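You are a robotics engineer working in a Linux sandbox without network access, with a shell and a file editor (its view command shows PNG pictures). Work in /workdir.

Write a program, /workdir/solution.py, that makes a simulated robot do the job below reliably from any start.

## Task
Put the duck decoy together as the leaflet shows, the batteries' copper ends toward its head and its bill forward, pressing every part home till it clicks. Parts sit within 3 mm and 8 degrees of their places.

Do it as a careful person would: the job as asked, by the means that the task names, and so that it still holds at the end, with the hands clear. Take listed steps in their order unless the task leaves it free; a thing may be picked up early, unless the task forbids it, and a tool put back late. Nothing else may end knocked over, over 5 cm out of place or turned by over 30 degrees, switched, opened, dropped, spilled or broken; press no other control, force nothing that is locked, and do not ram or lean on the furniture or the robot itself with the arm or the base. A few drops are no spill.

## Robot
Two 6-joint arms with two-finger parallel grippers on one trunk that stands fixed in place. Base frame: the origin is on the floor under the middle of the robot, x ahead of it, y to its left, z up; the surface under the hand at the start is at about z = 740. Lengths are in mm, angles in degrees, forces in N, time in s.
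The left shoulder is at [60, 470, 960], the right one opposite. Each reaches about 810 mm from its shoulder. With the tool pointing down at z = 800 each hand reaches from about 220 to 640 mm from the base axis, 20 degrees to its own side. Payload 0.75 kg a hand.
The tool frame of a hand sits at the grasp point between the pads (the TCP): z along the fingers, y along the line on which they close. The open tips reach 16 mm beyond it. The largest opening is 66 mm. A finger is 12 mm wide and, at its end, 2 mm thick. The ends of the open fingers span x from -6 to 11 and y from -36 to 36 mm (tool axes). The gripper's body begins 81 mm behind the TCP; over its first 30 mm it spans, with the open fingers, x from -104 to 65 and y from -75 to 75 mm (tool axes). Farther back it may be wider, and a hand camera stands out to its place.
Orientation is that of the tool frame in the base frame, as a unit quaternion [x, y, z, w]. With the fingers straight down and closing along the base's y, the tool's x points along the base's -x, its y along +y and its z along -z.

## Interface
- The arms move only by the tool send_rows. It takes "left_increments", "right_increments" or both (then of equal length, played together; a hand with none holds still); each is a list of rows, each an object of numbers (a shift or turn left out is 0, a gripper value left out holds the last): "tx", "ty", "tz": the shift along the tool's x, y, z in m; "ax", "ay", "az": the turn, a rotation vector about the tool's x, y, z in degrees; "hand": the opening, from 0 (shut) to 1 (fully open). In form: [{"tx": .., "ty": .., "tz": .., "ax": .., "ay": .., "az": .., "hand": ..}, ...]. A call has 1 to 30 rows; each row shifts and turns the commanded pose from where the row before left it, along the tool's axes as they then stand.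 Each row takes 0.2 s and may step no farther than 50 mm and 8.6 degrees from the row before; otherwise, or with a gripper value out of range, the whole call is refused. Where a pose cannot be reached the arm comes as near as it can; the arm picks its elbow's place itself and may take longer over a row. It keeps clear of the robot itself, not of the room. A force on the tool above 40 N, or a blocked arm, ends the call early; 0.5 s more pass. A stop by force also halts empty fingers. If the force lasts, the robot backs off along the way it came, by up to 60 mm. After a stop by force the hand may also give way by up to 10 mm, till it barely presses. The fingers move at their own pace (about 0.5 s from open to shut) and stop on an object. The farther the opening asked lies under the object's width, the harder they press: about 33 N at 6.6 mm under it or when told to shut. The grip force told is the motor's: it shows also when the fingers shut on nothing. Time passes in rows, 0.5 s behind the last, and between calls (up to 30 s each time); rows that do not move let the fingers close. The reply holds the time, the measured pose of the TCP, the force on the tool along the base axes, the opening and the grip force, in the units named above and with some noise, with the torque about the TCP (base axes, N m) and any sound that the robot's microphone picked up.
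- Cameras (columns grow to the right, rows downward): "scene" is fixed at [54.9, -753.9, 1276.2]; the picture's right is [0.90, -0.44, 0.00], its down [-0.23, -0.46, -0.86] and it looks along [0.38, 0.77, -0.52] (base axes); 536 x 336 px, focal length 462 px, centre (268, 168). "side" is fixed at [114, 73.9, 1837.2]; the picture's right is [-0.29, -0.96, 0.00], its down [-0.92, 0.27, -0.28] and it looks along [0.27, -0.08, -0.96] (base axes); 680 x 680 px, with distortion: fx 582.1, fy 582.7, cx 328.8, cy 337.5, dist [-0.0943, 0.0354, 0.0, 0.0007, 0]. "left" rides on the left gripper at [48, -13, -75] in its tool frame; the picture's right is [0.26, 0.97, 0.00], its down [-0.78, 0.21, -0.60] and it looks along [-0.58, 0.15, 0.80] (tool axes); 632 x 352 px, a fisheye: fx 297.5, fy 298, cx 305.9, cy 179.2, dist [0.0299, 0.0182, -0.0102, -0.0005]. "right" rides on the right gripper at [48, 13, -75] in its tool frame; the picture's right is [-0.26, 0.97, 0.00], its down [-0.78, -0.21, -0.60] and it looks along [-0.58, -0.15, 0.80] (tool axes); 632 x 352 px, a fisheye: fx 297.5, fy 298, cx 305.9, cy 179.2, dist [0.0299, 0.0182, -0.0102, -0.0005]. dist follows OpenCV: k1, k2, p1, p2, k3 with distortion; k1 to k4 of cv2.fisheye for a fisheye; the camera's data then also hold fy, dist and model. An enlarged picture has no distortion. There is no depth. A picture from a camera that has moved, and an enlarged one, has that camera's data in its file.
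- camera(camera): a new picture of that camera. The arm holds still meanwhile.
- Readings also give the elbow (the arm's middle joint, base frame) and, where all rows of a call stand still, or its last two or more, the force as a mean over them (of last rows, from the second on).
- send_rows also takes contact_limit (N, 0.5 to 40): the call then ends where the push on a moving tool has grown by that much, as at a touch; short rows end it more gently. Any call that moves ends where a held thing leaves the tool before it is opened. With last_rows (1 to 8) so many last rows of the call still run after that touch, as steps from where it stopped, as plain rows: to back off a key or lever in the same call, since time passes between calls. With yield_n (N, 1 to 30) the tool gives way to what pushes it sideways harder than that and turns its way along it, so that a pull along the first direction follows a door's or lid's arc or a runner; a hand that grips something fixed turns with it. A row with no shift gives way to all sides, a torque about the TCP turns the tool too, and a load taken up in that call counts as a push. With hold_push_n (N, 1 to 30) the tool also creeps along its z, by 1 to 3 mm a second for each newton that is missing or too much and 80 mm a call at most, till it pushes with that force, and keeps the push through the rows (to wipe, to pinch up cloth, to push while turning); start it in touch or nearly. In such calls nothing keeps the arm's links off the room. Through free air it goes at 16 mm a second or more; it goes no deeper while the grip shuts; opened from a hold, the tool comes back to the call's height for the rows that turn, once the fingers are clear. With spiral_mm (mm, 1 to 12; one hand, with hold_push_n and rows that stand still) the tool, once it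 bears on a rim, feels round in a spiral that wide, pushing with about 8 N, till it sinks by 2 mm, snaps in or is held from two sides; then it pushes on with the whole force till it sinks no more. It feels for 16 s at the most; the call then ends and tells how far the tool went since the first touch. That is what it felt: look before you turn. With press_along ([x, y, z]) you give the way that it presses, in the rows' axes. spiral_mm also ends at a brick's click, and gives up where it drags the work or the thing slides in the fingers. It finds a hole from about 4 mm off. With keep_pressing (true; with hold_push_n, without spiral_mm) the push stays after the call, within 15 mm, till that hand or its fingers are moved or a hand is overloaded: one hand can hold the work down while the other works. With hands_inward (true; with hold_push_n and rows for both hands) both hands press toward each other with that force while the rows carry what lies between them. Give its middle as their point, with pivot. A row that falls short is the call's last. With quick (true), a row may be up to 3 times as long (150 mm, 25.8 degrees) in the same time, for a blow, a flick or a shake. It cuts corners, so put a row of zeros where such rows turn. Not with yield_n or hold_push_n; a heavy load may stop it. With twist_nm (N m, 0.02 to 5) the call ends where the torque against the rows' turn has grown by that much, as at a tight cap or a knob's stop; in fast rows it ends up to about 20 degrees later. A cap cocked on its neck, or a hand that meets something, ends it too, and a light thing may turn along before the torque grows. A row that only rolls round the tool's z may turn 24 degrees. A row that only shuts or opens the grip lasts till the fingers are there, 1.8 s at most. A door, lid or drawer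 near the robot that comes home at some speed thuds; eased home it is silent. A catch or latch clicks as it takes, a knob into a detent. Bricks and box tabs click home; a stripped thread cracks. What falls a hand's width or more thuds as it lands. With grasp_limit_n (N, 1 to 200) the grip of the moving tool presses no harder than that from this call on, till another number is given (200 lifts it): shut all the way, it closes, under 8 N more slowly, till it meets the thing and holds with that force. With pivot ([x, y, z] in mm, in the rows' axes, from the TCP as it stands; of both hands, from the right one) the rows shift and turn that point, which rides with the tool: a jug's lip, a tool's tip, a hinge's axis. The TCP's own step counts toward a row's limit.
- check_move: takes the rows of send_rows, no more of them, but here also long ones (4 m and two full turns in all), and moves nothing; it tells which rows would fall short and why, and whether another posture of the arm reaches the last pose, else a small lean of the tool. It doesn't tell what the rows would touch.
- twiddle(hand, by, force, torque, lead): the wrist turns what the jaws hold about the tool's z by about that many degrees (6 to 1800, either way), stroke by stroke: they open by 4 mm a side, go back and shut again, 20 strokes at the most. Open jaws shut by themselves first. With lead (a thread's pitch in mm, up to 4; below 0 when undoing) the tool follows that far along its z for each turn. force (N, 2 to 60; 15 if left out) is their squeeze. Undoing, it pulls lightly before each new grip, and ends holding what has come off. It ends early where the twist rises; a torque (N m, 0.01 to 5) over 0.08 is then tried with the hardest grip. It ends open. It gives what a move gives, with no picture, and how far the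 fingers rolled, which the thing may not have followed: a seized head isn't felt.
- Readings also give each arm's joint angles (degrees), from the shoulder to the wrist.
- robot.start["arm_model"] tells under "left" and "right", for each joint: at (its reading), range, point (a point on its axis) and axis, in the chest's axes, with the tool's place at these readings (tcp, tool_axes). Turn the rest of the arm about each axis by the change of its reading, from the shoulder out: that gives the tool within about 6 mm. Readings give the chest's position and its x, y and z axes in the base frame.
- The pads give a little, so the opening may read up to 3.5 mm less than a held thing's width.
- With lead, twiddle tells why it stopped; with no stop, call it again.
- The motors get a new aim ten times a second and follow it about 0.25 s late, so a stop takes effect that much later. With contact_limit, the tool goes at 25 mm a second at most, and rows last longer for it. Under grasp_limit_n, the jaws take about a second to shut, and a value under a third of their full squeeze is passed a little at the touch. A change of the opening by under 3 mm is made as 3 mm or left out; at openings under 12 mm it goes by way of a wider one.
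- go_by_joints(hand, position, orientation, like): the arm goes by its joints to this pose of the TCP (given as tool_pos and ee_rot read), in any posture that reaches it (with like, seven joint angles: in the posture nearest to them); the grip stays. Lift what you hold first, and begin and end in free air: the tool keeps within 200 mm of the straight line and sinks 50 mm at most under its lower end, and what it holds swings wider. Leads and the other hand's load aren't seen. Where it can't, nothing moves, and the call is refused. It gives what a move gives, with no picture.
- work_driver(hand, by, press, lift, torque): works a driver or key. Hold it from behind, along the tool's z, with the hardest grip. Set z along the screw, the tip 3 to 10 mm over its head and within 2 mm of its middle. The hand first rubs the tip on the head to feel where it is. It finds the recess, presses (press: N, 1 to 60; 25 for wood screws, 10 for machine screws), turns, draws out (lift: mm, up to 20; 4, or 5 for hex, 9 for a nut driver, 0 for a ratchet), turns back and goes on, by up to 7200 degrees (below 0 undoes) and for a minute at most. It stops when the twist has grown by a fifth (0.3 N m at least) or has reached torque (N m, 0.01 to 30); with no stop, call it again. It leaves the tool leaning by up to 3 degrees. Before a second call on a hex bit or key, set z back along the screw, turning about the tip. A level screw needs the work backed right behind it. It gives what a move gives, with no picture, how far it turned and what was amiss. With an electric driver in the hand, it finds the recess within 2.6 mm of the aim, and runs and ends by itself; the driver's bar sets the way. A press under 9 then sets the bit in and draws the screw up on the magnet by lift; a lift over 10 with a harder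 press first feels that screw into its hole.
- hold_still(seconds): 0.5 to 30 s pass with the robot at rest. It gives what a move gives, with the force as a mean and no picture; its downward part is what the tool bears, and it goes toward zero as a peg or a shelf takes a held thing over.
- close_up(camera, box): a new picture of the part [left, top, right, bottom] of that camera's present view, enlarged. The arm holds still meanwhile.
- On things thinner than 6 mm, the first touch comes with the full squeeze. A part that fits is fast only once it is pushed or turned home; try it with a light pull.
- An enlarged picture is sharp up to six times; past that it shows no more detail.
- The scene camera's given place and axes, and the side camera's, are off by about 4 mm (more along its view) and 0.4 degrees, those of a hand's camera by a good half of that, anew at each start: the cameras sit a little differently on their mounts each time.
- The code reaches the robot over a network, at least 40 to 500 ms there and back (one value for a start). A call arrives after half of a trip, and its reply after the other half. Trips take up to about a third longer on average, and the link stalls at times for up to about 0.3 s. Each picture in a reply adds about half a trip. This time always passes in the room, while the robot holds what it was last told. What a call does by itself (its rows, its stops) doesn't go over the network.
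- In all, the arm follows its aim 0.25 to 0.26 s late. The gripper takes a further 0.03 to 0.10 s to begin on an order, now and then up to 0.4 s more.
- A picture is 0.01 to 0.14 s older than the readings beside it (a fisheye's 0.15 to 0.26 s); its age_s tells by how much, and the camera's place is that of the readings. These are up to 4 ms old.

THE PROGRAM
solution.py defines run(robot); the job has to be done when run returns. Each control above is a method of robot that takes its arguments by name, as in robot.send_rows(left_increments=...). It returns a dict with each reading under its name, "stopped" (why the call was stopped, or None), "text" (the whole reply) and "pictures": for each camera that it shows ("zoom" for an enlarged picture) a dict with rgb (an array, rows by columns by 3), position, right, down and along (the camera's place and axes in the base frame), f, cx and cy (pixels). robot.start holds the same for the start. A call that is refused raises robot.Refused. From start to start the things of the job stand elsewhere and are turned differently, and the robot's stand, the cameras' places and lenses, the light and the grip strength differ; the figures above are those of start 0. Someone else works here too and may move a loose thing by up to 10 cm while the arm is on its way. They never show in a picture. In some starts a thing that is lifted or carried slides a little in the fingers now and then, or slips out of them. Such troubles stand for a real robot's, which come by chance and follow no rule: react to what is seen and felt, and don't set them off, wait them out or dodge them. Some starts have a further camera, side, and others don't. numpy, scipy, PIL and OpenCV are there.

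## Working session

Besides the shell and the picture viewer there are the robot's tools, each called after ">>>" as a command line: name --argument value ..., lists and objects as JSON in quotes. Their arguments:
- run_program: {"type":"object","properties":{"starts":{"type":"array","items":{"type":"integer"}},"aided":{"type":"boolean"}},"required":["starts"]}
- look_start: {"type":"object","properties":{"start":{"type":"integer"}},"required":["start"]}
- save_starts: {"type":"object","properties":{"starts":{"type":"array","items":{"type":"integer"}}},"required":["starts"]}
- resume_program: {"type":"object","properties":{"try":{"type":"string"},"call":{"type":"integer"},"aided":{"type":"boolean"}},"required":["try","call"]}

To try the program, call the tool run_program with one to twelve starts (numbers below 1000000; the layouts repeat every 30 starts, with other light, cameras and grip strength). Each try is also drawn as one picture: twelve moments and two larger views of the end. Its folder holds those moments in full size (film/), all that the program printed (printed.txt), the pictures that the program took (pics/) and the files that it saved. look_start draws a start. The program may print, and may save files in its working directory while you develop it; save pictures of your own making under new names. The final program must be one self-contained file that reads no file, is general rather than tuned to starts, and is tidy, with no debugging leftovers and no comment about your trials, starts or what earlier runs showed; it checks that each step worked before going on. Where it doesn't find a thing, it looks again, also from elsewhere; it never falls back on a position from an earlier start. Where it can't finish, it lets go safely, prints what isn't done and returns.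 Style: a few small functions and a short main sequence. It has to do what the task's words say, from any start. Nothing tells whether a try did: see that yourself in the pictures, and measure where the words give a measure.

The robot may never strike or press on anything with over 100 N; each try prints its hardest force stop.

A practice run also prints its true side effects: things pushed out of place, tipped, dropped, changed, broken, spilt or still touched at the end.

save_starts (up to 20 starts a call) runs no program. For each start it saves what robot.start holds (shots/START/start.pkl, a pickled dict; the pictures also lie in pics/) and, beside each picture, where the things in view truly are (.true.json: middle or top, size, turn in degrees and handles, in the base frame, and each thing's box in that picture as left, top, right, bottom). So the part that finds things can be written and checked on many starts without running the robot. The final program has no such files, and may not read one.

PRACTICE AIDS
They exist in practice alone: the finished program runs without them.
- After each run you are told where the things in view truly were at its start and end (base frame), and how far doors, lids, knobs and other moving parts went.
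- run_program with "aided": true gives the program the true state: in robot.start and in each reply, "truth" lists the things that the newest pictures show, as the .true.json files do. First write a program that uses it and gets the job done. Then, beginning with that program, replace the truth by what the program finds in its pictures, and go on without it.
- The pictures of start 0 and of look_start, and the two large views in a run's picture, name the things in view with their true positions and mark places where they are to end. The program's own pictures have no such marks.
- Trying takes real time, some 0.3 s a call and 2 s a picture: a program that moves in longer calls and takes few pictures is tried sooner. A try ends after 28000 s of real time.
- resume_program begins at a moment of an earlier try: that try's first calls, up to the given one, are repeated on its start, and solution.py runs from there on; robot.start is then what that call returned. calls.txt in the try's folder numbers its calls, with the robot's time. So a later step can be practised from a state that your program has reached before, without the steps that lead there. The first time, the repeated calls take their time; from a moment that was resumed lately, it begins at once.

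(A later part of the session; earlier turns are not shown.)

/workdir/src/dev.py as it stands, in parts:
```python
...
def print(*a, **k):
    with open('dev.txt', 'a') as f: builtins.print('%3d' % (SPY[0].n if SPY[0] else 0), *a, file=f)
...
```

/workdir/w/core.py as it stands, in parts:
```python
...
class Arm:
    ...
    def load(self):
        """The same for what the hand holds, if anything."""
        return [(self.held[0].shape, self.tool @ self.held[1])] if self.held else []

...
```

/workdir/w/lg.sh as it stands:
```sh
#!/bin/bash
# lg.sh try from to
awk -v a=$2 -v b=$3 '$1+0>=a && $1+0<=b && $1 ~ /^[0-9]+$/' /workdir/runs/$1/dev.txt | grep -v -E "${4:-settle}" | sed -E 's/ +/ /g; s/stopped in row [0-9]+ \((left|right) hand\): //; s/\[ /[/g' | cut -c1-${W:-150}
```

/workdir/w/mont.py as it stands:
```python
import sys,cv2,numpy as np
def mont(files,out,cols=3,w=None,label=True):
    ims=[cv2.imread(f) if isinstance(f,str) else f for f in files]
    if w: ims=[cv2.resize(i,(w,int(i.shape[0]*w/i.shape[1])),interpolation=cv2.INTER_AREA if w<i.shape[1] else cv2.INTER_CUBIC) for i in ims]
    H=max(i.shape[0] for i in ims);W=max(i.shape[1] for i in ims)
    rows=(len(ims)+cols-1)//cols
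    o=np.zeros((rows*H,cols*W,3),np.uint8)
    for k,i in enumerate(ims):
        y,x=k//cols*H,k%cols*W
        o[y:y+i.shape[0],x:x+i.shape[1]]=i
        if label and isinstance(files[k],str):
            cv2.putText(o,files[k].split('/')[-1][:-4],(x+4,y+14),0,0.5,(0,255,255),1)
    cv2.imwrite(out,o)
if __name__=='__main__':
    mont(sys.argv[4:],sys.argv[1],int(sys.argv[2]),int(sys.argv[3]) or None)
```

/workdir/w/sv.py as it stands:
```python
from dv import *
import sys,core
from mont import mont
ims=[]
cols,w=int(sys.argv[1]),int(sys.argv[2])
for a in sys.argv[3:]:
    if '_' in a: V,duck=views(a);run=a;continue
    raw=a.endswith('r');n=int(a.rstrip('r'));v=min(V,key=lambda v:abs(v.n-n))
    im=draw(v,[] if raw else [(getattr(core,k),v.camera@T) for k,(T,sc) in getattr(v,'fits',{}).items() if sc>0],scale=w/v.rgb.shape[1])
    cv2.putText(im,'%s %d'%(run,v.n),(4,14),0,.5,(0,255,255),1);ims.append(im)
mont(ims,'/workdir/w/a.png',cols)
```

```bash
cd /workdir; python3 w/ins.py hatch 029 031 | sed -E 's/ d\([^)]*\)[0-9]+//g; s/_start/s/' | cut -c1-250; W=170 w/lg.sh 031_start9 276 303;  W=170 w/lg.sh 031_start23 250 272; W=170 w/lg.sh 031_start26 366 380
```

```text
029s2 364 L12[0.5 0. -0.9] S(1.3 -0.7 -0.4 1.1 0.4 0.2) 1 0.83 629 a(0.5 0.6 0) 1(0.1 -0.4 3.3) f(2.5 -1.8 0.3) p14(2.7 -1.6 0.4) *snap p20(2.7 -1.3 0.3) L(0.1 0.1 -0.2)0.95
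029s5 211 L48[-0. -0.5 -0.9] S(-0.1 -0.4 -0.9 0.8 0.4 -0.2) 2 0.67 1423 a(0.1 0.7 -0.3) 1(-0.5 -1.4 1.1) 0(-0.4 -1.4 1.4) p20(-0.7 -1.6 0.5) POKE L(0.3 1.9 0.2 0 -0.6 -0.4)0.97 p8(0.2 -0.1 -0.1) *snap p14(0.3 -0.6 -1.4) L(0.1 0.5 -0.4)0.98
029s8 251 L48[0. -1. -0.2] S(0 1.2 -0.1 0 0 0.7) 2 0.52 1392 a(-0.1 -0.2 0.1) 1(-0.4 -0.6 7.6) f(-1.1 1.8 -1.3) p20(-0.2 -1.2 -3.9) POKE L(-0.1 -7.3 3.4 0.4 1.9 -0.6)0.97
029s8 286 R12[0.3 -0. -1. ] S(0.1 0 -0.4 -0.3 0 0) 2 0.82 1132 a(-0.8 -0.2 1.7) 1(0.8 -0.6 0.2) 0(0.8 -0.5 1.3) p14(0.9 -0.6 0.9) *snap p20(0.6 -0.6 0) L(0.4 -0.6 -0.4)0.97
029s10 306 L48[0. 0. -1.] S(0.6 -0.2 -2.0 0.9 -0.3 -0.1) 2 0.72 1201 a(0.6 -0.4 0.9) 1(2.2 -0.2 0.1) 0(2.2 -0.2 0.9) p14(2.4 0 -1.0) *snap p20(2.8 -0.3 -2.1) L(-0.2 -0.6 0.2)0.97
029s12 285 L48[-0. -0.7 -0.7] S(-1.0 -1.8 -0.7 -1.4 -0.4 0.5) 2 0.60 1263 a(-0.4 -0.1 -0.5) 1(1.1 -0.1 3.2) f(3.0 -3.5 -1.4) p14(2.5 -3.5 -1.9) *snap p20(2.2 -3.5 -2.4) L(0.1 -0.5 0.7)0.94
029s15 246 L48[-0. -0.7 -0.7] S(0.1 -1.0 -1.4 0.5 -0.4 0.2) 2 0.75 920 a(2.7 -0.2 2.5) 1(0.9 -1.6 -0.2) 0(0.6 -0.4 2.9) p20(0.4 -0.9 0.1) POKE L(-0.6 0.5 -0.7 0.3 -0.5 -0.5)0.97 p14(-0.1 -0.2 -0.2) *snap p20(-0.2 -0.4 -0.9) L(0.6 -0.6 -0.9)0.95
029s28 374 L48[0. -1. -0.1] S(-0.5 0.7 -0.1 0 0 0.1) 2 0.58 1369 a(-0.8 0 -1.5) 1(-0.3 -0.4 6.5) f(-1.5 0.3 -9.6) p8(0.1 -1.8 -9.8) POKE L(1.5 -9.6 9.6 -0.4 0.5 2.6)0.98
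029s28 403 L12[-0.3 0. -1. ] S(-0.1 0 0.3 1.7 -0.1 0.3) 1 0.92 769 a(-0.3 0.6 -0.9) 1(0.3 -0.1 1.7) 0(0.4 -0.1 2.2) p14(0.1 0.2 2.0) *snap p20(0.2 0.2 1.1) L(-0.4 0.1 0.3)0.97
031s9 257 L48[-0. -0.7 -0.7] S(0.5 1.8 0.4 2.0 0.3 -0.2) 2 0.67 1226 a(-0.8 0.4 -1.5) 1(1.9 -0.1 4.0) f(2.0 -1.1 1.8) p20(2.1 -0.7 1.4) POKE L(-2.1 0.8 0 0.3 0.4 -0.2)0.98 p20(0 -0.5 -0.9) *snap p26(-0.1 -0.8 -1.5) *passed L(0.3 -0.2 0.6)0.97
031s16 290 L48[0. -0.2 -1. ] S(-0.4 -0.5 -0.9 -1.0 0.3 -0.1) 2 0.66 1290 a(0.2 0.7 -0.9) 1(-0.5 -1.2 3.0) f(-3.0 0.6 0.1) p20(-3.3 0 0.3) POKE L(3.6 0.3 0.6 0.6 0 -0.1)0.99 p8(-2.2 -1.0 -9.1)
031s16 334 L12[0. -0. -1.] S(0 0.3 1.1 -1.1 -0.6 -0.1) 2 0.76 1168 a(0.7 0.5 1.3) 1(0.7 0.5 5.0) f(-1.1 1.9 3.6) f(-2.2 2.7 1.5) p20(-1.7 2.3 1.0) POKE L(2.1 -1.6 0.2 0.4 -0.1 0.4)0.99 p20(-0.7 -0.2 -0.4) *snap p26(-1.0 -0.4 -1.3) L(0.1 -0.3 -0.2)0.9
031s18 240 L48[0.1 -1. -0.2] S(0.7 -0.3 0.8 1.3 -0.9 -2.1) 2 0.47 1526 a(0.1 -0.4 -0.8) 1(0.3 -0.1 6.4) f(-2.2 -2.6 2.9) p20(-0.2 -2.2 2.6) POKE L(14.1 -13.8 -0.3 6.0 1.5 8.5)1.00
031s18 275 R48[0. -0.3 -1. ] S(-0.2 0 -0.2 -0.6 -0.5 0.1) 2 0.76 1059 a(-0.4 0.1 -1.8) 1(0.5 0.8 3.3) f(-1.2 -1.4 2.9) p20(-0.6 -0.6 0.9) POKE L(0.1 -0.1 -0.3 -0.7 -0.2 -0.1)0.97 p14(-0.2 -0.2 0) *snap p20(-0.5 -0.6 -0.9) L(-0.4 -0.4 0)0.96
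031s19 263 L48[-0. -0.5 -0.9] S(-0.8 0.2 -0.4 2.2 0.6 -0.4) 2 0.51 1472 a(0.3 -0.8 1.0) 1(1.3 -0.6 4.4) f(0.6 0.7 2.8) p8(0.4 0 1.0) *snap p14(0 0.1 0.2) L(0.7 -0.2 0.6)0.97
031s23 279 L48[0. -0.5 -0.9] S(-1.7 -0.8 -2.5 0.7 0.2 0) 2 0.60 1139 a(0.4 0.8 0.2) 1(2.2 0 2.2) -2(2.1 -0.5 5.3) p20(2.0 -0.1 2.8) POKE L(-1.3 1.5 0.1 0.5 0.3 0.1)0.98 p14(-0.8 0.6 -0.4) *snap p20(-0.8 0.4 -1.1) L(0.5 1.1 1.2)0.99
031s25 249 L48[0. -1. -0.1] S(0 0.6 0 0 0 0.6) 2 0.62 1225 a(0 0.8 -0.9) 1(1.1 -1.0 5.6) f(2.7 -1.6 2.2) p20(9.5 -3.5 1.1)
031s25 268 L48[0. -1. -0.] S(1.3 0.4 0 0 -0.1 -1.5) 2 0.63 1264 a(0 -1.1 -0.7) 1(0.7 -1.3 5.3) f(0.6 -2.1 1.6) p20(3.3 -4.0 3.4)
031s25 288 L48[0. -1. -0.1] S(-1.1 1.1 -0.1 -0.1 0 1.1) 2 0.62 1274 a(0.3 0.1 -0.4) 1(1.4 -1.1 5.2) f(-0.3 -3.7 0.4) p20(-0.8 -4.5 -2.9) POKE L(-5.1 18.0 -7.3 5.9 3.3 3.0)0.49 p8(-2.0 -2.4 -7.4)
031s26 345 L48[-0. -0.2 -1. ] S(0.1 -0.5 -0.8 1.3 0.1 0.3) 2 0.76 1302 a(-0.6 0.1 -0.3) 1(0.3 -0.9 1.5) -2(0.5 -0.9 3.9) p20(0.1 -1.0 0.6) POKE L(-0.4 1.3 0 1.2 0.3 0.3)0.98 p20(-0.8 0.6 -0.7) *snap p26(-1.1 -0.2 -2.4) *passed L(-0.4 -0.2 0)0.98
031s27 258 L48[0. -0.7 -0.7] S(0.8 -0.2 0 -0.3 0.3 -0.4) 2 0.75 1358 a(-0.1 -0.2 0.2) 1(1.5 -0.2 4.1) f(2.0 -0.8 2.0) p20(1.6 -0.8 1.1) POKE L(-1.7 0.8 0 0.8 0.3 -0.4)0.94 p14(0.2 0.2 -0.5) *snap p20(0 -0.3 -1.4) L(0.2 -0.2 0.8)0.95
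280 look hatch [-2.1 0.8 0. 0.3 0.4 -0.2] 0.98 406
282 at grasp [0.7 -0.6 2.7 0.2 0.1 0.1] [-3.4 -3.3 2.2]
283 press 8 [-0.1 0.6 -0.7 0.3 0.4 -0.3] F [1.8 1.2 13.7] 0.0 False
284 press 14 [-0.1 0.1 -0.6 0.5 0.3 -0.5] F [5. 4.5 16.9] 0.0 False
285 press 20 [-0. -0.5 -0.9 0.3 0.5 -0.5] F [5. 5.2 20.3] 0.0 False
286 ** snap None []
286 press 26 [-0.1 -0.8 -1.5 0.2 0.3 -0.5] F [5. 7.6 18.1] 0.0 True
287 press 8.666666666666666 [-0.2 -0.7 -2.2 0.2 0.3 -0.4] F [0.4 0.5 11.7] 0.0 True
288 ** None the force on the tool passed its limit []
288 the right arm was stopped: the force on the tool passed its limit at 56 N (the readings are from after the stop); the commanded pose is now the measured one
289 look hatch [0.3 -0.2 0.6 0. 0.1 0.2] 0.97 357
289 STATE s4 call 289 time 682.0 real 612
289 head 24 L35[0.4 0.1 -0.9] L35[0.5 -0.8 -0.3] [451.1 -5.1 757.4]
291 ** None the force on the tool passed its limit []
291 the right arm was stopped: the force on the tool passed its limit at 56 N (the readings are from after the stop); the commanded pose is now the measured one
291 head 26 L35[0.4 0.1 -0.9] L35[0.5 -0.8 -0.3] [451.1 -5.1 757.4]
293 ** None the force on the tool passed its limit []
293 the right arm was stopped: the force on the tool passed its limit at 50 N (the readings are from after the stop); the commanded pose is now the measured one
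293 head 26 L35[0.4 0.1 -0.9] L35[0.5 -0.8 -0.3] [451.1 -5.1 757.4]
295 ** None the force on the tool passed its limit []
295 the right arm was stopped: the force on the tool passed its limit at 49 N (the readings are from after the stop); the commanded pose is now the measured one
295 head 29 L35[0.4 0.1 -0.9] L35[0.5 -0.8 -0.3] [451.1 -5.1 757.4]
297 ** None the force on the tool passed its limit []
297 the right arm was stopped: the force on the tool passed its limit at 66 N (the readings are from after the stop); the commanded pose is now the measured one
297 head 28 L35[0.4 0.1 -0.9] L35[0.5 -0.8 -0.3] [451.1 -5.1 757.4]
299 ** None the force on the tool passed its limit []
299 the right arm was stopped: the force on the tool passed its limit at 50 N (the readings are from after the stop); the commanded pose is now the measured one
299 head 25 L35[0.4 0.1 -0.9] L35[0.5 -0.8 -0.3] [451.1 -5.1 757.4]
301 ** None the force on the tool passed its limit []
301 the right arm was stopped: the force on the tool passed its limit at 51 N (the readings are from after the stop); the commanded pose is now the measured one
301 head 28 R15[0.3 0.2 -0.9] L35[0.9 0.1 -0.5] L35[0.7 0.4 -0.6] [451.1 -5.1 757.4]
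250 in -2 [0.6 -0.9 2.7 -0.2 -0.1 -0.1] F [0.5 -0.3 8.2] 24.8 False
251 press 8 [0.6 -0.8 -0. 0.1 -0.2 -0.3] F [-2.7 4.1 10.1] 24.8 False
252 press 14 [0.6 -0.7 -0.2 0.1 -0.2 -0.3] F [1.2 -1. 15.1] 24.8 False
253 ** snap None []
253 press 20 [0.7 -0.5 -0.6 -0.1 -0.1 -0.2] F [-1.2 2.1 18.2] 24.8 True
254 press 6.666666666666667 [0.6 -0.6 -0.6 -0.1 0. -0.2] F [-2.4 4.3 10.2] 24.8 True
256 ** None the force on the tool passed its limit a []
256 the left arm was stopped: the force on the tool passed its limit at 43 N (the readings are from after the stop); the commanded pose is now the measured one
257 look receiver [-0.3 -0.1 -0. 0.2 0.7 0.4] 0.92 166
257 STATE s3 call 257 time 583.0 real 543
257 hatch 2 L47[0.5 -0.1 -0.9] L47[0. -0.5 -0.9] [691.7 480.2 745.3]
260 ** None the arm was blocked (hand on something o []
260 the left arm was stopped: the arm was blocked (hand on something outside); the commanded pose is now the measured one
260 hatch 2 L47[0.5 -0.1 -0.9] L47[0. -0.5 -0.9] [691.7 480.2 745.3]
263 ** None the arm was blocked (hand on something o []
263 the left arm was stopped: the arm was blocked (hand on something outside); the commanded pose is now the measured one
263 hatch 2 L47[0.5 -0.1 -0.9] L47[0. -0.5 -0.9] [691.7 480.2 745.3]
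266 ** None the arm was blocked (hand on something o []
266 the left arm was stopped: the arm was blocked (hand on something outside); the commanded pose is now the measured one
266 hatch 3 L47[0.5 -0.1 -0.9] L47[0. -0.5 -0.9] [691.7 480.2 745.3]
269 ** None the arm was blocked (hand on something o []
269 the left arm was stopped: the arm was blocked (hand on something outside); the commanded pose is now the measured one
269 hatch 2 L47[0.5 -0.1 -0.9] L47[0. -0.5 -0.9] [691.7 480.2 745.3]
368 look hatch [-0.4 1.3 -0. 1.2 0.3 0.3] 0.98 452
370 at grasp [1.1 -0. 4.2 0.2 -0.3 0.1] [-3.2 -5.2 3.5]
371 press 8 [-0. 1.5 -0.4 0.5 0.2 -0.4] F [3.1 4.1 13.8] 0.0 False
372 press 14 [-0.5 1.1 -0.5 0.5 0.5 -0.4] F [3.7 4.8 15.3] 0.0 False
373 press 20 [-0.8 0.6 -0.7 0.4 0.4 -0.4] F [3.1 6. 19.9] 0.0 False
374 ** snap None []
374 press 26 [-1.1 -0.2 -2.4 0.3 0.6 -0.8] F [4.7 12. 18.7] 0.0 True
375 press 8.666666666666666 [-0.8 -0. -2.4 0.3 0.3 -0.5] F [-0.7 -1.4 9.1] 0.0 True
376 ** None the force on the tool passed its limit []
376 the right arm was stopped: the force on the tool passed its limit at 56 N (the readings are from after the stop); the commanded pose is now the measured one
377 look hatch [-0.4 -0.2 -0. 0.6 -0.1 0.3] 0.98 377
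377 STATE s4 call 377 time 856.5 real 773
377 head 20 R35[-0.1 0.3 -1. ] L41[1. -0.2 -0.1] L41[0. 0. -1.] [426.7 20.4 756.5]
378 ** None the force on the tool passed its limit []
378 the right arm was stopped: the force on the tool passed its limit at 58 N (the readings are from after the stop); the commanded pose is now the measured one
378 head 23 R35[-0.1 0.3 -1. ] L41[-0.2 -0.8 -0.6] L41[0. 0. -1.] [426.7 20.4 756.5]
```

```bash
cd /workdir; cat > w/cl.py <<'E'
import pickle,sys,numpy as np
from scipy.spatial.transform import Rotation as R
np.set_printoptions(precision=1,suppress=True,linewidth=200)
L=pickle.load(open('/workdir/runs/%s/log.pkl'%sys.argv[1],'rb'));a=sys.argv[2]
for r in L[int(sys.argv[3])-1:int(sys.argv[4])]:
    if a+'_tool_pos' not in r: continue
    rows=r['args'].get(a+'_increments',[])
    tot=np.array([[x.get(k,0) for k in('tx','ty','tz')] for x in rows]).sum(0)*1000 if rows else ''
    print(r['n'],r['call'][:4],len(rows),tot,'pos',np.array(r[a+'_tool_pos']),'z',(R.from_quat(r[a+'_ee_rot']).as_matrix()[:,2]*10).round(),'F',np.array(r[a+'_force']).round(),'w',r[a+'_grip_width'],r[a+'_grip_force'],(r.get('stopped') or '')[:17],r.get('heard') or '')
E
python3 w/cl.py 031_start9 right 281 304; python3 w/cl.py 031_start23 left 252 273; W=170 w/lg.sh 031_start9 276 277;  W=170 w/lg.sh 031_start25 240 258
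```

```text
281 send 9 [-0.1 -0.9 42.3] pos [428.5  66.  908.3] z [-0.  7. -7.] F [-3. -3.  1.] w 0.0 25.3  
282 send 7 [-1.3  0.3 17.8] pos [430.3  78.4 898.8] z [-0.  7. -7.] F [-3. -3.  2.] w 0.0 25.6  
283 send 4 [  1.8 -18.9   8.1] pos [430.4  78.8 898.1] z [-0.  7. -7.] F [ 2.  1. 14.] w 0.0 25.9  
284 send 3 [  1.  -10.6   6.9] pos [430.3  78.3 898.1] z [-0.  7. -7.] F [ 5.  4. 17.] w 0.0 25.8  
285 send 3 [  1.1 -10.2   6.4] pos [430.4  77.7 897.9] z [-0.  7. -7.] F [ 5.  5. 20.] w 0.0 25.3  
286 send 3 [  1.2 -10.3   6.7] pos [430.2  77.5 897.3] z [-0.  7. -7.] F [ 5.  8. 18.] w 0.0 25.7  snap
287 send 6 [ -3.2  28.8 -18.5] pos [430.1  77.6 896.6] z [-0.  7. -7.] F [ 0.  0. 12.] w 0.0 26.4  
288 send 10 [  2.7  33.3 -88.9] pos [429.6  77.4 896.5] z [-0.  7. -7.] F [ 1.  6. -6.] w 0.0 26.9 stopped in row 5  
290 go_b 0  pos [429.8  77.5 896.4] z [-0.  7. -7.] F [1. 1. 2.] w 0.0 27.3  
291 send 26 [  -9.4 -557.1 -515.1] pos [429.8  77.6 896.4] z [-0.  7. -7.] F [ 2.  5. -5.] w 0.0 27.2 stopped in row 4  
292 go_b 0  pos [430.2  77.8 896.1] z [-0.  7. -7.] F [-3. -4. 11.] w 0.0 27.3  
293 send 26 [  -7.7 -553.8 -518.3] pos [429.7  77.6 896.3] z [-0.  7. -7.] F [ 3.  6. -6.] w 0.0 27.2 stopped in row 4  
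294 go_b 0  pos [429.9  77.6 896.3] z [-0.  7. -7.] F [2. 2. 3.] w 0.0 28.1  
295 send 26 [  -7.3 -551.  -520. ] pos [429.7  77.6 896.3] z [-0.  7. -7.] F [ 2.  4. -4.] w 0.0 26.9 stopped in row 4  
296 go_b 0  pos [430.2  77.7 896.1] z [-0.  7. -7.] F [-0. -5. 12.] w 0.0 27.3  
297 send 26 [  -6.7 -546.  -523.6] pos [429.6  77.5 896.3] z [-0.  7. -7.] F [ 4.  8. -6.] w 0.0 26.6 stopped in row 4  
298 go_b 0  pos [429.8  77.5 896.2] z [-0.  7. -7.] F [1. 1. 3.] w 0.0 27.4  
299 send 26 [  -6.6 -544.4 -524.2] pos [429.6  77.5 896.2] z [-0.  7. -7.] F [ 1.  4. -6.] w 0.0 27.6 stopped in row 4  
300 go_b 0  pos [430.   77.6 896. ] z [-0.  7. -7.] F [-2. -4. 10.] w 0.0 27.1  
301 send 25 [  -6.9 -540.1 -527.3] pos [429.4  77.3 896.3] z [-0.  7. -7.] F [ 5. 10. -7.] w 0.0 27.6 stopped in row 4  
302 send 2 [0 0 0] pos [429.2  85.1 908.3] z [ 0.  8. -6.] F [10. 20. -2.] w 29.0 0.0  
303 go_b 0  pos [429.3  85.1 908.1] z [ 0.  8. -6.] F [ 8. 13.  9.] w 28.8 0.0  
304 send 27 [123.7  38.3  -5.1] pos [444.4 -89.8 816.9] z [ 3.  1. -9.] F [-1. -1.  1.] w 31.0 0.1  
252 send 2 [-0.1  1.6  5.9] pos [370.8  95.8 864.8] z [ -2.   0. -10.] F [ 1. -1. 15.] w 24.8 28.0  
253 send 2 [-0.2  1.7  5.8] pos [370.9  96.1 864.4] z [ -2.   0. -10.] F [-1.  2. 18.] w 24.8 27.9  snap
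254 send 3 [  0.3  -3.6 -12.2] pos [370.9  96.  864.4] z [ -2.   0. -10.] F [-2.  4. 10.] w 24.8 27.9  
255 send 2 [0 0 0] pos [370.5  97.2 857.9] z [ -2.   0. -10.] F [ 1. -1.  7.] w 33.9 0.1  
256 send 11 [  1.3  -3.2 -87. ] pos [370.4  97.  858.2] z [ -2.   0. -10.] F [ 0.  1. -2.] w 33.6 0.0 stopped in row 5  
258 send 2 [0 0 0] pos [370.5  97.6 858.3] z [ -2.   0. -10.] F [-0.  0.  1.] w 35.0 0.0  
259 go_b 0  pos [370.5  97.7 858.3] z [ -2.   0. -10.] F [-2.  4.  6.] w 35.0 0.1  
260 send 23 [-144.   441.7  -36.8] pos [370.4  97.6 858.4] z [ -2.   0. -10.] F [-0.  1. -1.] w 35.0 0.1 stopped in row 5  
261 send 2 [0 0 0] pos [370.5  97.6 858.4] z [ -2.   0. -10.] F [-0.  0.  1.] w 35.0 0.0  
262 go_b 0  pos [370.5  97.7 858.4] z [ -2.   0. -10.] F [0. 0. 8.] w 35.0 0.0  
263 send 20 [-189.2  404.7  -46. ] pos [378.1  97.2 873.3] z [ -2.  -0. -10.] F [ 4.  1. -2.] w 49.7 0.0 stopped in row 6  
264 send 2 [0 0 0] pos [378.1  97.2 873.4] z [ -2.  -0. -10.] F [ 1.  3. -1.] w 50.0 0.0  
265 go_b 0  pos [378.2  97.2 873.4] z [ -2.  -0. -10.] F [ 2. -1.  7.] w 50.0 0.1  
266 send 21 [-145.9  434.1  -19.1] pos [378.2  97.1 873.5] z [ -2.  -0. -10.] F [ 1. -1.  1.] w 50.0 0.0 stopped in row 5  
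267 send 2 [0 0 0] pos [378.2  97.1 873.5] z [ -2.  -0. -10.] F [ 2. -1.  2.] w 50.0 0.0  
268 go_b 0  pos [378.2  97.1 873.5] z [ -2.  -0. -10.] F [0. 0. 7.] w 50.0 0.1  
269 send 23 [-108.4  368.9  -50.2] pos [385.7  96.  879.1] z [ -2.  -1. -10.] F [ 0.  0. -5.] w 53.9 0.1 stopped in row 7  
270 send 2 [0 0 0] pos [385.7  96.1 879.2] z [ -2.  -1. -10.] F [ 0.  1. -5.] w 54.2 0.0  
271 go_b 0  pos [385.9  96.2 879.1] z [ -2.  -1. -10.] F [ 4. -5. 15.] w 54.2 0.1  
272 send 30 [-453.5 -226.3 -124.9] pos [671.7 489.3 931.4] z [ 6. -1. -8.] F [1. 1. 1.] w 63.3 0.0  
273 send 4 [-79.7   2.5  82.4] pos [655.2 489.3 816.4] z [ 5. -1. -9.] F [-2.  0.  1.] w 63.3 0.0  
240 look receiver [1.3 -0.7 1.6 1.3 -2.4 0.2] 1.00 203
240 STATE s3 call 240 time 520.3 real 482
240 hatch 2 L47[0.7 -0.2 -0.7] L47[-0. -0.7 -0.7] [396.6 160.2 744.3]
244 look hatch [1. 0.8 -0.7 0.4 -0.5 0.9] 0.83 710
246 at grasp [0.9 -0.9 2.7 -0.5 0.2 0.2] [-1.8 1.7 1.1]
247 width 46.8 47 [0.9 -0.9 2.1 -0.4 0.1 0.4] [-1.8 2.2 1.8]
249 in hand [-0.5 0.2 -0.6 0.3 -0.8 0.7] 0.74 642 slid [16.6 -3.1 -20.5 0.9 41.6 1.2] 0.87 637
249 hatch 1 held L48[0. -1. -0.1] [374.3 -4.9 864.7]
253 in hand [0.1 -0. -0.3 0. -0.2 -0. ] 0.78 628 slid [-0.8 -0.6 0.7 0.3 1.4 0. ] 0.80 642
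253 wide [-0.8 9.4 0.2 0.8 0. -0. ] 0.92 568 True
```

```bash
cd /workdir/w; export OMP_NUM_THREADS=1 OPENBLAS_NUM_THREADS=1; python3 sv.py 4 330 031_start9 280 289 031_start23 257 031_start26 377 031_start25 244 249 252 255 272 275 316 325
```

```text
(no output)
```

View /workdir/w/a.png

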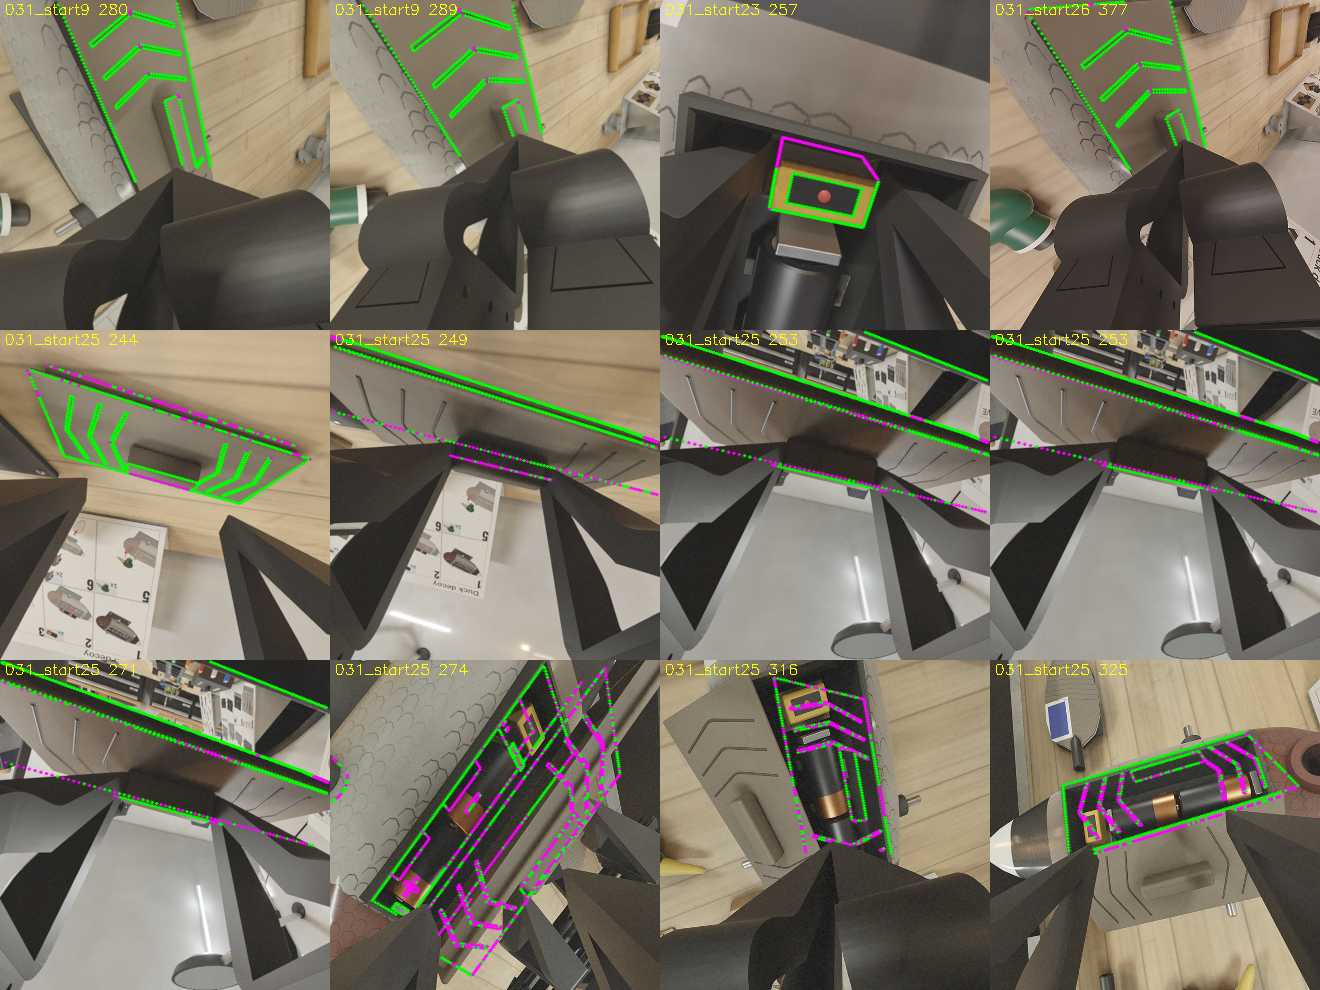

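```bash
cd /workdir; python3 w/ins.py battery 031 | grep -E "start26" | sed -E 's/ d\([^)]*\)[0-9]+//g; s/_start/s/' | cut -c1-250;python3 w/ins.py 'head|wing' 031 | sed -E 's/ d\([^)]*\)[0-9]+//g; s/_start/s/' | cut -c1-230;  W=150 w/lg.sh 031_start16 447 520 'settle|at grasp|width'; W=150 w/lg.sh 031_start18 143 162
```

```text
031s26 113 L26[0. -0. -1.] S(1.2 0 0.2 0.6 -2.1 0.2) 2 0.62 196 a(-0.5 0.4 0.5) 18(-0.4 0.7 -1.3) 13(-0.5 0.1 -0.4) 8(-0.2 -0.4 -0.8) 3(-0.2 -0.3 -0.4) -2(-0.3 -0.8 2.7) p20(-0.4 -0.2 -1.3) POKE L(-2.2 0.7 0.5 0.4 0.3 -0.3)0.90 p38(0.3 0.3 -0.2) *pas
031s26 160 L26[0. -0. -1.] S(0.5 -0.1 -0.2 0.5 -2.4 0.2) 2 0.61 206 a(0.2 0.1 0.2) 18(-0.8 0.4 -1.0) 13(-0.8 0.4 -2.1) 8(-0.8 0.4 -0.6) 3(-0.7 -0.5 1.7) -2(-0.5 -0.1 4.0) p20(-0.9 -0.3 0.9) POKE L(-1.5 0.1 -1.4 0.2 0.6 1.3)0.90 p38(0.3 0 -0.3) *passe
031s26 205 L26[0. -0. -1.] S(-0.2 -0.3 -1.4 -0.3 -1.9 0.9) 2 0.68 201 a(0.4 0 0.3) 18(-0.6 0.9 0.3) 13(-0.8 1.4 -1.5) 8(0.2 -0.1 -0.2) 3(0 -0.5 0.7) -2(-0.2 -0.4 3.0) p8(-0.3 -0.3 0.4) *snap p14(-0.1 -0.3 0.4) L(-0.1 0.2 0.3)0.80
031s26 251 L26[0. -0. -1.] S(-0.3 0.2 -0.6 0.8 0.3 -1.1) 2 0.78 192 a(-0.1 0.5 1.0) 18(0 0.2 -1.0) 13(-0.8 -0.3 -0.7) 8(-0.3 -0.6 -0.3) 3(-0.9 0.1 0) -2(-0.8 -0.9 2.1) p14(-1.0 -0.6 -2.7) *snap p20(-0.8 -0.5 -2.8) L(-0.5 0 -0.2)0.84
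031s9 334 L36[0.7 0.4 -0.6] a(-0.8 0.4 1.1) 10(-0.4 0 1.6) 4(-0.3 -0.1 6.5) -2(-0.6 0 8.6) p20(-0.2 -0.1 3.6) POKE L(0.5 0.2 0.6 0.4 0.6 4.4)0.71 p20(-2.6 1.7 -1.0) *snap p26(-4.3 3.7 -3.6) L(-0.1 0.5 1.8)0.78
031s9 375 L16[0. 0. -1.] a(0.2 0 -0.8) 11(-0.3 3.2 -0.4) f(-1.6 -0.5 0.4) p14(-0.9 -1.3 -0.6) *snap p20(-1.5 -2.2 -0.3) L(0.2 -0.2 -0.3)0.99
031s9 438 R16[0.7 0.3 -0.7] S(-2.2 -0.4 -0.4 0.1 0.3 -0.8) 1 0.92 25 a(0.3 -0.8 -0.6) 11(0.1 -2.3 -1.7) 4(1.6 -4.4 -3.5) -2(3.0 -8.9 -4.6)
031s9 457 R16[0.7 0.3 -0.7] S(-0.9 -3.2 1.3 1.3 -0.2 -0.2) 1 1.00 30 a(-0.9 0.1 -0.1) 11(-0.3 -0.1 0.6) 4(-0.6 -0.3 0.3) -2(0.1 -3.5 0.2) p14(0.2 -0.6 -0.4) *snap p20(0.2 0.6 -0.4) L(1.1 0.4 -0.9)0.93
031s16 380 L36[0.3 -0.9 -0.4] a(0 0.6 0.3) 10(1.0 0.2 4.2) f(-1.2 2.5 5.7) p20(-0.5 2.3 5.3) POKE L(1.1 -0.6 2.0 -1.3 0.4 -0.4)0.75 p20(-1.9 -0.3 -4.6) *snap p26(-2.7 0.3 -7.7) L(0.4 1.5 1.8)0.74
031s16 425 L16[0. -0.2 -1. ] a(0.5 -0.2 0.5) 11(-1.2 4.4 0) f(-2.0 0.4 -0.2) p14(-2.0 0.2 -0.6) *snap p20(-1.9 -1.1 -0.2) L(-0.6 -0.3 -0.6)0.94
031s16 535 R16[-0. 0.2 -1. ] S(1.0 -0.7 1.2 -0.4 3.4 -0.1) 1 0.95 62 a(-0.4 0.8 -0.8) 11(2.6 -2.6 -1.4) f(2.2 -8.8 -2.2) p32(1.7 5.2 3.1) *snap p38(2.1 14.2 4.4) L(0.5 0.6 -0.6)0.97
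031s18 330 L35[0.7 -0.4 -0.6] S(-0.3 -1.0 -0.1 -1.0 0.3 -0.5) 2 0.69 298 a(-0.3 0.2 -1.3) 10(0 -0.8 2.8) f(-0.7 -0.2 4.4) p20(-0.7 -0.4 4.5) POKE L(0.1 -0.3 -1.7 -0.3 -2.8 4.2)0.71 p20(-1.4 0.3 -0.4) *snap p26(-1.6 -1.9 -3.6) L(-0
031s18 379 L16[0. -0.2 -1. ] a(-0.3 -1.2 0) 11(-0.6 0.6 0) 4(-0.6 0.7 0) -2(0.2 2.5 -0.1) p8(0.3 -0.2 -0.2) *snap p14(0 -1.4 0) L(-0.8 -0.3 0.5)0.95
031s18 446 R16[0.7 0.3 -0.7] S(-0.7 -1.1 0.6 0.4 -1.8 0.4) 1 0.93 81 a(0.6 0.1 0.3) 11(2.0 -4.3 -1.7) f(1.8 -9.4 -1.8) p26(2.6 -5.6 -2.0) *snap p32(-0.7 5.9 0.4) L(0.6 0.8 -1.5)0.93
031s19 289 L36[0.3 -0.9 -0.4] S(-0.3 -1.3 -2.2 -0.3 0 -0.9) 2 0.55 599 a(0.6 0.1 0.3) 10(1.5 1.0 3.3) f(1.9 1.3 5.7) p20(1.9 1.2 4.8) POKE L(-1.6 -0.8 1.6 1.0 -1.1 -0.9)0.75 p14(-2.2 -1.4 -1.8) *snap p20(-2.2 1.7 -5.4) L(0.3 0.3 1
031s19 332 L16[-0. 0. -1.] a(-0.2 -0.7 -0.1) 11(0.9 4.5 -0.6) f(1.3 0.6 -0.1) *snap p8(1.4 -0.7 -0.5) L(-0.2 1.3 -0.7)0.97
031s19 394 R16[0.7 0.3 -0.7] S(-0.7 1.4 0.6 0.2 -0.7 -0.7) 1 0.93 94 a(0.3 0.4 -0.8) 11(0.3 -1.6 -0.5) 4(0.6 -1.6 -0.3) -2(0.9 -2.6 -0.4) p8(1.2 0.5 -0.3) *snap p14(0.9 1.7 -0.5) L(0.9 -0.8 -0.8)0.94
031s23 334 L39[0.5 0. -0.9] S(0.2 -0.6 -3.6 -0.3 -0.8 0.2) 1 0.72 282 a(0 -0.1 -2.4) 10(0.2 0.6 1.1) 4(0.4 0.7 5.1) -2(0.5 0.9 7.5) p20(0.5 1.3 1.2) POKE L(-0.2 -0.1 1.9 0.4 -0.9 -0.3)0.73 p20(-0.5 1.0 -0.7) *snap p26(-0.6 3.0 -2.
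031s23 380 L16[-0. 0. -1.] a(0.3 -0.5 0.4) 11(1.2 1.5 -0.5) 4(1.0 2.7 -0.5) -2(1.2 3.3 -0.4) p14(1.4 0.4 -0.5) *snap p20(1.4 -0.5 -0.9) L(-0.4 0.3 -0.7)0.99
031s23 444 R16[0.7 0.3 -0.7] S(-0.1 -2.2 0.9 0.5 -0.4 -1.0) 1 0.87 55 a(0.4 0.3 0.7) 11(1.3 -2.2 -0.3) 4(1.0 -2.9 0) -2(1.4 -2.3 -0.1) p20(2.1 0.6 -0.2) *snap p26(1.7 1.9 -0.2) L(0 1.1 -0.8)0.98
031s26 401 L39[0.5 -0. -0.9] S(0.6 -0.5 -2.8 -1.6 -1.0 0.7) 1 0.71 267 a(0.1 -0.1 -0.4) 10(-0.4 0.4 1.5) 4(-0.2 0.2 5.3) -2(0 -0.1 7.0) p20(-0.2 -0.1 2.8) POKE L(-1.7 -2.0 2.8 -3.7 1.7 0.2)0.71 p20(1.7 4.6 -3.8) *snap p26(2.1 4.3 
031s26 446 L16[-0.3 -0. -1. ] a(-0.3 0.6 -0.8) 11(0.3 -0.4 -0.4) 4(-0.5 -1.0 -0.6) -2(0 2.2 -0.5) p20(0.2 -1.0 -0.7) *snap p26(0.1 -1.9 -0.3) L(0.3 0 0.1)0.99
031s26 508 L16[0.7 0.3 -0.7] S(0.2 -0.2 -0.2 0 -0.2 -0.1) 2 0.81 170 a(-0.7 0.3 -0.5) 11(-1.4 -6.0 1.3) f(1.0 -0.9 -0.4) p14(0.7 -0.3 0.6) *snap p20(0.4 1.5 0.4) L(0 0.4 0.1)0.96
031s27 313 L40[0.5 -0. -0.9] S(1.2 -0.1 4.0 0.4 -1.2 0.2) 1 0.82 255 a(-0.4 -0.1 -0.1) 10(1.0 -1.2 4.0) f(4.6 -2.3 6.4) p20(3.1 -1.7 5.3) POKE L(-3.1 1.5 -2.3 -0.7 0.9 -1.2)0.80 p14(-0.8 0.3 -0.8) *snap p20(-1.3 -1.6 -3.2) L(-0.4 
031s27 358 L16[-0.3 0. -1. ] a(0.5 -0.7 0.6) 11(0.6 0.3 -0.6) 4(0.8 0.1 -0.3) -2(0.8 1.8 -0.5) p14(1.0 -1.2 -0.3) *snap p20(0.6 -2.5 -0.1) L(-0.5 -0.5 -0.6)0.99
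031s27 424 R16[0.7 0.3 -0.7] S(-1.5 -1.8 0.8 1.7 -2.8 -1.2) 1 0.93 82 a(-0.4 -0.4 -0.8) 11(-0.1 -0.5 -0.4) 4(-0.1 0.6 -0.8) -2(0.4 -2.4 -0.9) p8(0.8 0.4 -0.7) *snap p14(0.4 1.2 -0.5) L(0.8 0.5 -0.9)0.99
447 look wing [-0.6 -0.3 -0.6 0.6 -1.1 -0.2] 0.94 268
447 STATE s6 call 447 time 1000.8 real 924
447 wing 29 R15[-0. -0.3 -1. ] L4[0.7 -0.3 -0.7] R15[-0.6 0.7 -0.2] R15[0.5 0.3 -0.8] [315.1 -40.3 755.4]
453 look wing [0.7 1. 4. 0.7 0.5 -0.1] 0.98 155
458 in hand [0.4 -1.3 -0.5 0.1 -0.3 -0.8] 1.00 55 slid [0.4 -1.3 -0.6 0. -0.3 -0.7] 1.00 55
458 wing 28 held L4[0.8 -0.5 -0.3] R15[0. 1. 0.1] R15[0.7 0.3 -0.7] [429.4 -203.4 962.3]
462 in hand [0.2 -0. -0.6 1.5 -0.1 -1.3] 0.95 56 slid [0.2 -0. -0.6 0.8 -0.1 -1.1] 0.96 57
467 look wing [2. 0.5 1.9 -1. -0.7 0.2] 0.94 205
469 something is in the left hand's way
469 wing 28 held L4[-0.2 -0.9 -0.5] R15[0.1 1. 0.1] R15[-0. 0.5 -0.9] [278.5 -108.3 1011.8]
475 in hand [0.3 -0.4 0.9 -0.3 -2.1 -0.5] 0.98 58 slid [0.2 -0.4 1.1 -0.3 -2.1 -0.5] 0.98 58
479 look wing [1.5 -2.6 -0.4 1.2 0.3 -2.3] 0.81 237
489 in hand [-2.1 -0.6 -1.4 -3.6 -7.9 1.4] 0.83 167 slid [-2.9 -0.7 0.2 0.2 4.8 -0.2] 0.94 170
489 wing 14 held R15[0. 0.9 -0.5] R15[-0. 0.3 -1. ] [380.3 -38.8 1020.6]
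495 in hand [0.1 -0.3 0.1 -0. -0.4 -0.2] 0.91 172 slid [0.1 -0.3 0.1 -0. -0.5 -0.2] 0.91 171
499 look wing [-5.4 1. 1.6 0.4 1.5 -0.9] 0.97 106
499 the wing is not as it was seen before
499 wing 15 held R15[0.3 1. -0.1] R15[-0. 0.3 -1. ] [434.1 -6.7 1026.6]
504 in hand [0.9 0. 2.9 -0.6 3.7 -0.2] 0.90 173 slid [1.9 0.2 7.1 -0.5 0.6 -0. ] 0.91 171
508 look wing [-1.1 2.2 2. 0.4 3. -2.4] 0.98 105
508 the wing is not as it was seen before
508 wing 15 held R15[-0.1 0.9 -0.3] R15[-0. 0.5 -0.9] [407.1 33.1 938. ]
513 in hand [-0.7 1. 2.8 0.8 3.5 -0.8] 0.90 173 slid [-0.4 1.1 4.4 0.8 2.9 -0.7] 0.91 171
517 look wing [-1.6 0.8 1.3 -0.4 3. -2. ] 0.98 100
517 the wing is not as it was seen before
517 wing 15 held R15[0.8 0.3 -0.5] R15[-0. 0.3 -1. ] [435.1 -143.3 966.6]
143 wide [-0.9 -0.2 0.2 -20.3 -6.7 -0.8] 0.75 260 False
143 look battery [-0.9 -0.2 0.1 -0.7 -6.5 0.3] 0.73 261
143 STATE s2 call 143 time 319.9 real 333
143 receiver 21 L25[0. -0. -1.] R26[0. 0.6 -0.8] R26[-0.3 -0. -1. ] [511.6 280.4 744.7]
149 look receiver [-1.1 4.1 1.6 -1.7 -1.4 -1. ] 0.83 172
151 at grasp [0.3 0.5 -0.7 -0.1 -0.1 -0.1] [-2.6 1.1 0.7]
152 width 0.0 25 [0.9 0.8 -0.7 0.1 -0.2 -0.1] [-3.2 0.9 1. ]
154 the fingers missed the receiver
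154 receiver 21 L25[0. -0. -1.] R26[-0. 0.5 -0.9] R26[-0.3 -0. -1. ] [510.5 284.5 746.3]
158 wide [-19.4 21.2 -7.4 1.3 -13.3 -0.3] 0.39 181 False
158 look receiver [-20.9 19.7 -0.5 2. -0.9 2.2] 0.38 188
158 the receiver is no longer where it was
161 survey [132.9 379.1] left
161 blob receiver [112.5 434.9 -112. ] 0.85 0.74 34
```

```bash
cd /workdir; W=150 w/lg.sh 031_start9 328 345 'settle|at grasp|width';  W=150 w/lg.sh 031_start16 376 388 'settle|at grasp|width'; W=150 w/lg.sh 031_start16 467 469 xx; python3 w/cl.py 031_start16 left 466 470; python3 w/ins.py head 029 031 | sed -E 's/ d\([^)]*\)/ d/g; s/_start/s/; s/ a\(.*POKE//; s/ p[0-9]+\([^)]*\)//g' | cut -c1-200; grep -h "look head" runs/029*/dev.txt runs/031*/dev.txt | wc -l
```

```text
334 in hand [-1.7 1.3 0.7 0.4 -0.1 0.4] 0.76 156 slid [-1.7 1.3 0.7 0.2 -0.2 0.2] 0.76 156
334 wide [0.8 -2.1 0.7 -2. -1.8 -1.1] 0.76 157 False
334 head 2 held L36[0.7 0.4 -0.6] [528.5 103. 868.4]
339 in hand [-0. 0. 0.1 0. -0. -0. ] 0.70 155 slid [-0.1 0.1 0.2 -1. 0. -1.3] 0.76 156
339 wide [0.1 0.2 -0.1 -0.4 -0.3 3.6] 0.76 156 False
339 duck [0.2 -0.6 0.2 -0. -0. -0. ] 0.63 104
341 above [-0.8 0.4 1.1 0. -0.2 0. ] F [4.4 -4.5 -1.5]
342 in 10 [-0.4 -0. 1.6 -0. -0.1 0.1] F [-3.7 1.7 3. ] 34.5 False
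343 in 4 [-0.3 -0.1 6.5 -0.1 -0.4 0.1] F [-4.5 0.8 7. ] 34.5 False
344 in -2 [-0.6 0. 8.6 0. -0.5 0.2] F [-6.9 3.9 8.1] 34.5 False
345 press 8 [-0.3 -0.2 5.6 0.1 -0.4 -0. ] F [-1.9 0. 9.4] 34.5 False
380 in hand [-0.2 -1.1 -0.8 -0.1 -0.5 0.7] 0.71 305 slid [-0.2 -1.2 -0.8 -0. -0.6 0.8] 0.72 305
380 wide [-0.6 -0.6 1.2 -0.2 -0.8 -0.4] 0.71 305 False
380 head 7 held L36[0.3 -0.9 -0.4] [531.7 94.7 867.8]
383 in hand [0. -0. -0. -0.3 -0.1 0.1] 0.75 305 slid [0. -0.1 -0.1 -0.4 -0.4 0.1] 0.75 305
383 wide [0. 0.1 0.1 0.3 0.2 -0.5] 0.75 305 False
388 duck [0.5 -1.4 -0.1 0. 0. -0.1] 0.59 78
388 duck [0.6 0.4 0.2 0. 0. 0. ] 0.77 81
467 look wing [2. 0.5 1.9 -1. -0.7 0.2] 0.94 205
468 settle [-10.7 -3. 0.3] [[-0.17, 0.14, -0.06], [0.12, 0.16, 0.03]]
469 settle [-9.1 -4.4 1.4] [[-0.41, 0.14, 0.02], [0.12, 0.18, 0.03]]
469 something is in the left hand's way
469 wing 28 held L4[-0.2 -0.9 -0.5] R15[0.1 1. 0.1] R15[-0. 0.5 -0.9] [278.5 -108.3 1011.8]
466 send 10 [  82.8 -268.2 -120.2] pos [ 277.  -123.6  953.5] z [ 8. -5. -2.] F [-1.  4.  1.] w 12.0 0.0  
468 send 8 [-2.8 -0.4 44.1] pos [ 304.2 -147.5  946.4] z [ 8. -5. -2.] F [-5.  7.  3.] w 12.0 0.1  
469 send 5 [-0.   2.4  2.1] pos [ 305.7 -148.9  947.5] z [ 8. -5. -2.] F [-5.  6.  3.] w 11.8 0.1  
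470 go_b 0  pos [ 306.2 -148.8  947.4] z [ 8. -5. -2.] F [-7.  4.  3.] w 11.8 0.1  
029s2 420 L39[0.6 0. -0.8] d91 d10 S(0.8 -1.4 0.4 0.8 -0.5 0.1) 1 0.81 262 L(0.4 3.8 0.4 0.2 -1.4 -0.2)0.73 *snap L(1.0 1.5 3.5)0.72
029s5 265 L35[0.7 -0.4 -0.6] d108 d104 S(0.6 -0.2 -0.2 -0.2 0.2 0.7) 2 0.75 370 L(-1.7 2.7 2.4 0.5 -1.9 0.4)0.66 *snap L(-1.0 0.8 2.6)0.65
029s8 324 L36[0.3 -0.9 -0.4] d81 d73 S(0.1 0 -0.1 0.4 -0.1 0.1) 2 0.55 582 L(-0.6 -1.2 0.5 -0.6 -1.5 1.4)0.72 *snap L(-0.3 0.3 0.6)0.74
029s10 353 L39[0.5 0. -0.9] d104 d8 S(0 -1.7 -2.8 -0.1 -0.3 -0.2) 1 0.85 253 L(-0.5 2.4 2.6 -1.1 -1.3 0.1)0.75 *snap L(0.2 2.0 2.2)0.73
029s12 333 L39[0.7 0. -0.7] d94 d7 S(0.7 -1.7 -2.4 -0.6 -0.4 1.0) 1 0.79 280 L(-1.4 2.2 0.6 0.7 -0.3 -0.3)0.80 *snap L(-0.2 0.6 1.2)0.80
029s15 292 R36[0.6 -0.7 -0.3] d107
029s15 325 R40[0.3 0. -1. ] d89 d3 S(1.7 0.4 -0.3 -0.9 -1.3 -0.1) 1 0.69 273 L(-1.1 -0.4 -2.4 -0.1 -0.1 5.1)0.75 *snap L(0.6 -0.5 -1.5)0.75
029s28 430 L35[-0.2 -1. 0.1] d99 d44 S(0.2 1.0 -1.3 2.2 0.2 2.0) 2 0.67 428 L(-1.7 1.1 4.3 -1.2 0.3 -0.2)0.67 *snap L(0.9 1.4 2.5)0.64
031s9 334 L36[0.7 0.4 -0.6] d104 L(0.5 0.2 0.6 0.4 0.6 4.4)0.71 *snap L(-0.1 0.5 1.8)0.78
031s16 380 L36[0.3 -0.9 -0.4] d78 d81 L(1.1 -0.6 2.0 -1.3 0.4 -0.4)0.75 *snap L(0.4 1.5 1.8)0.74
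031s18 330 L35[0.7 -0.4 -0.6] d97 d98 S(-0.3 -1.0 -0.1 -1.0 0.3 -0.5) 2 0.69 298 L(0.1 -0.3 -1.7 -0.3 -2.8 4.2)0.71 *snap L(-0.4 -0.8 0.4)0.73
031s19 289 L36[0.3 -0.9 -0.4] d96 d89 S(-0.3 -1.3 -2.2 -0.3 0 -0.9) 2 0.55 599 L(-1.6 -0.8 1.6 1.0 -1.1 -0.9)0.75 *snap L(0.3 0.3 1.5)0.76
031s23 334 L39[0.5 0. -0.9] d83 d9 S(0.2 -0.6 -3.6 -0.3 -0.8 0.2) 1 0.72 282 L(-0.2 -0.1 1.9 0.4 -0.9 -0.3)0.73 *snap L(0.3 1.1 1.7)0.73
031s26 401 L39[0.5 -0. -0.9] d77 d4 S(0.6 -0.5 -2.8 -1.6 -1.0 0.7) 1 0.71 267 L(-1.7 -2.0 2.8 -3.7 1.7 0.2)0.71 *snap L(-0.8 3.0 0.9)0.68
031s27 313 L40[0.5 -0. -0.9] d81 d11 S(1.2 -0.1 4.0 0.4 -1.2 0.2) 1 0.82 255 L(-3.1 1.5 -2.3 -0.7 0.9 -1.2)0.80 *snap L(-0.4 -0.5 1.4)0.83
56
```

```bash
cd /workdir/w; export OMP_NUM_THREADS=1 OPENBLAS_NUM_THREADS=1; python3 sv.py 4 330 031_start9 334 337 340 354 364 031_start16 380 383 386 403 031_start18 333 336 357
```

```text
(no output)
```

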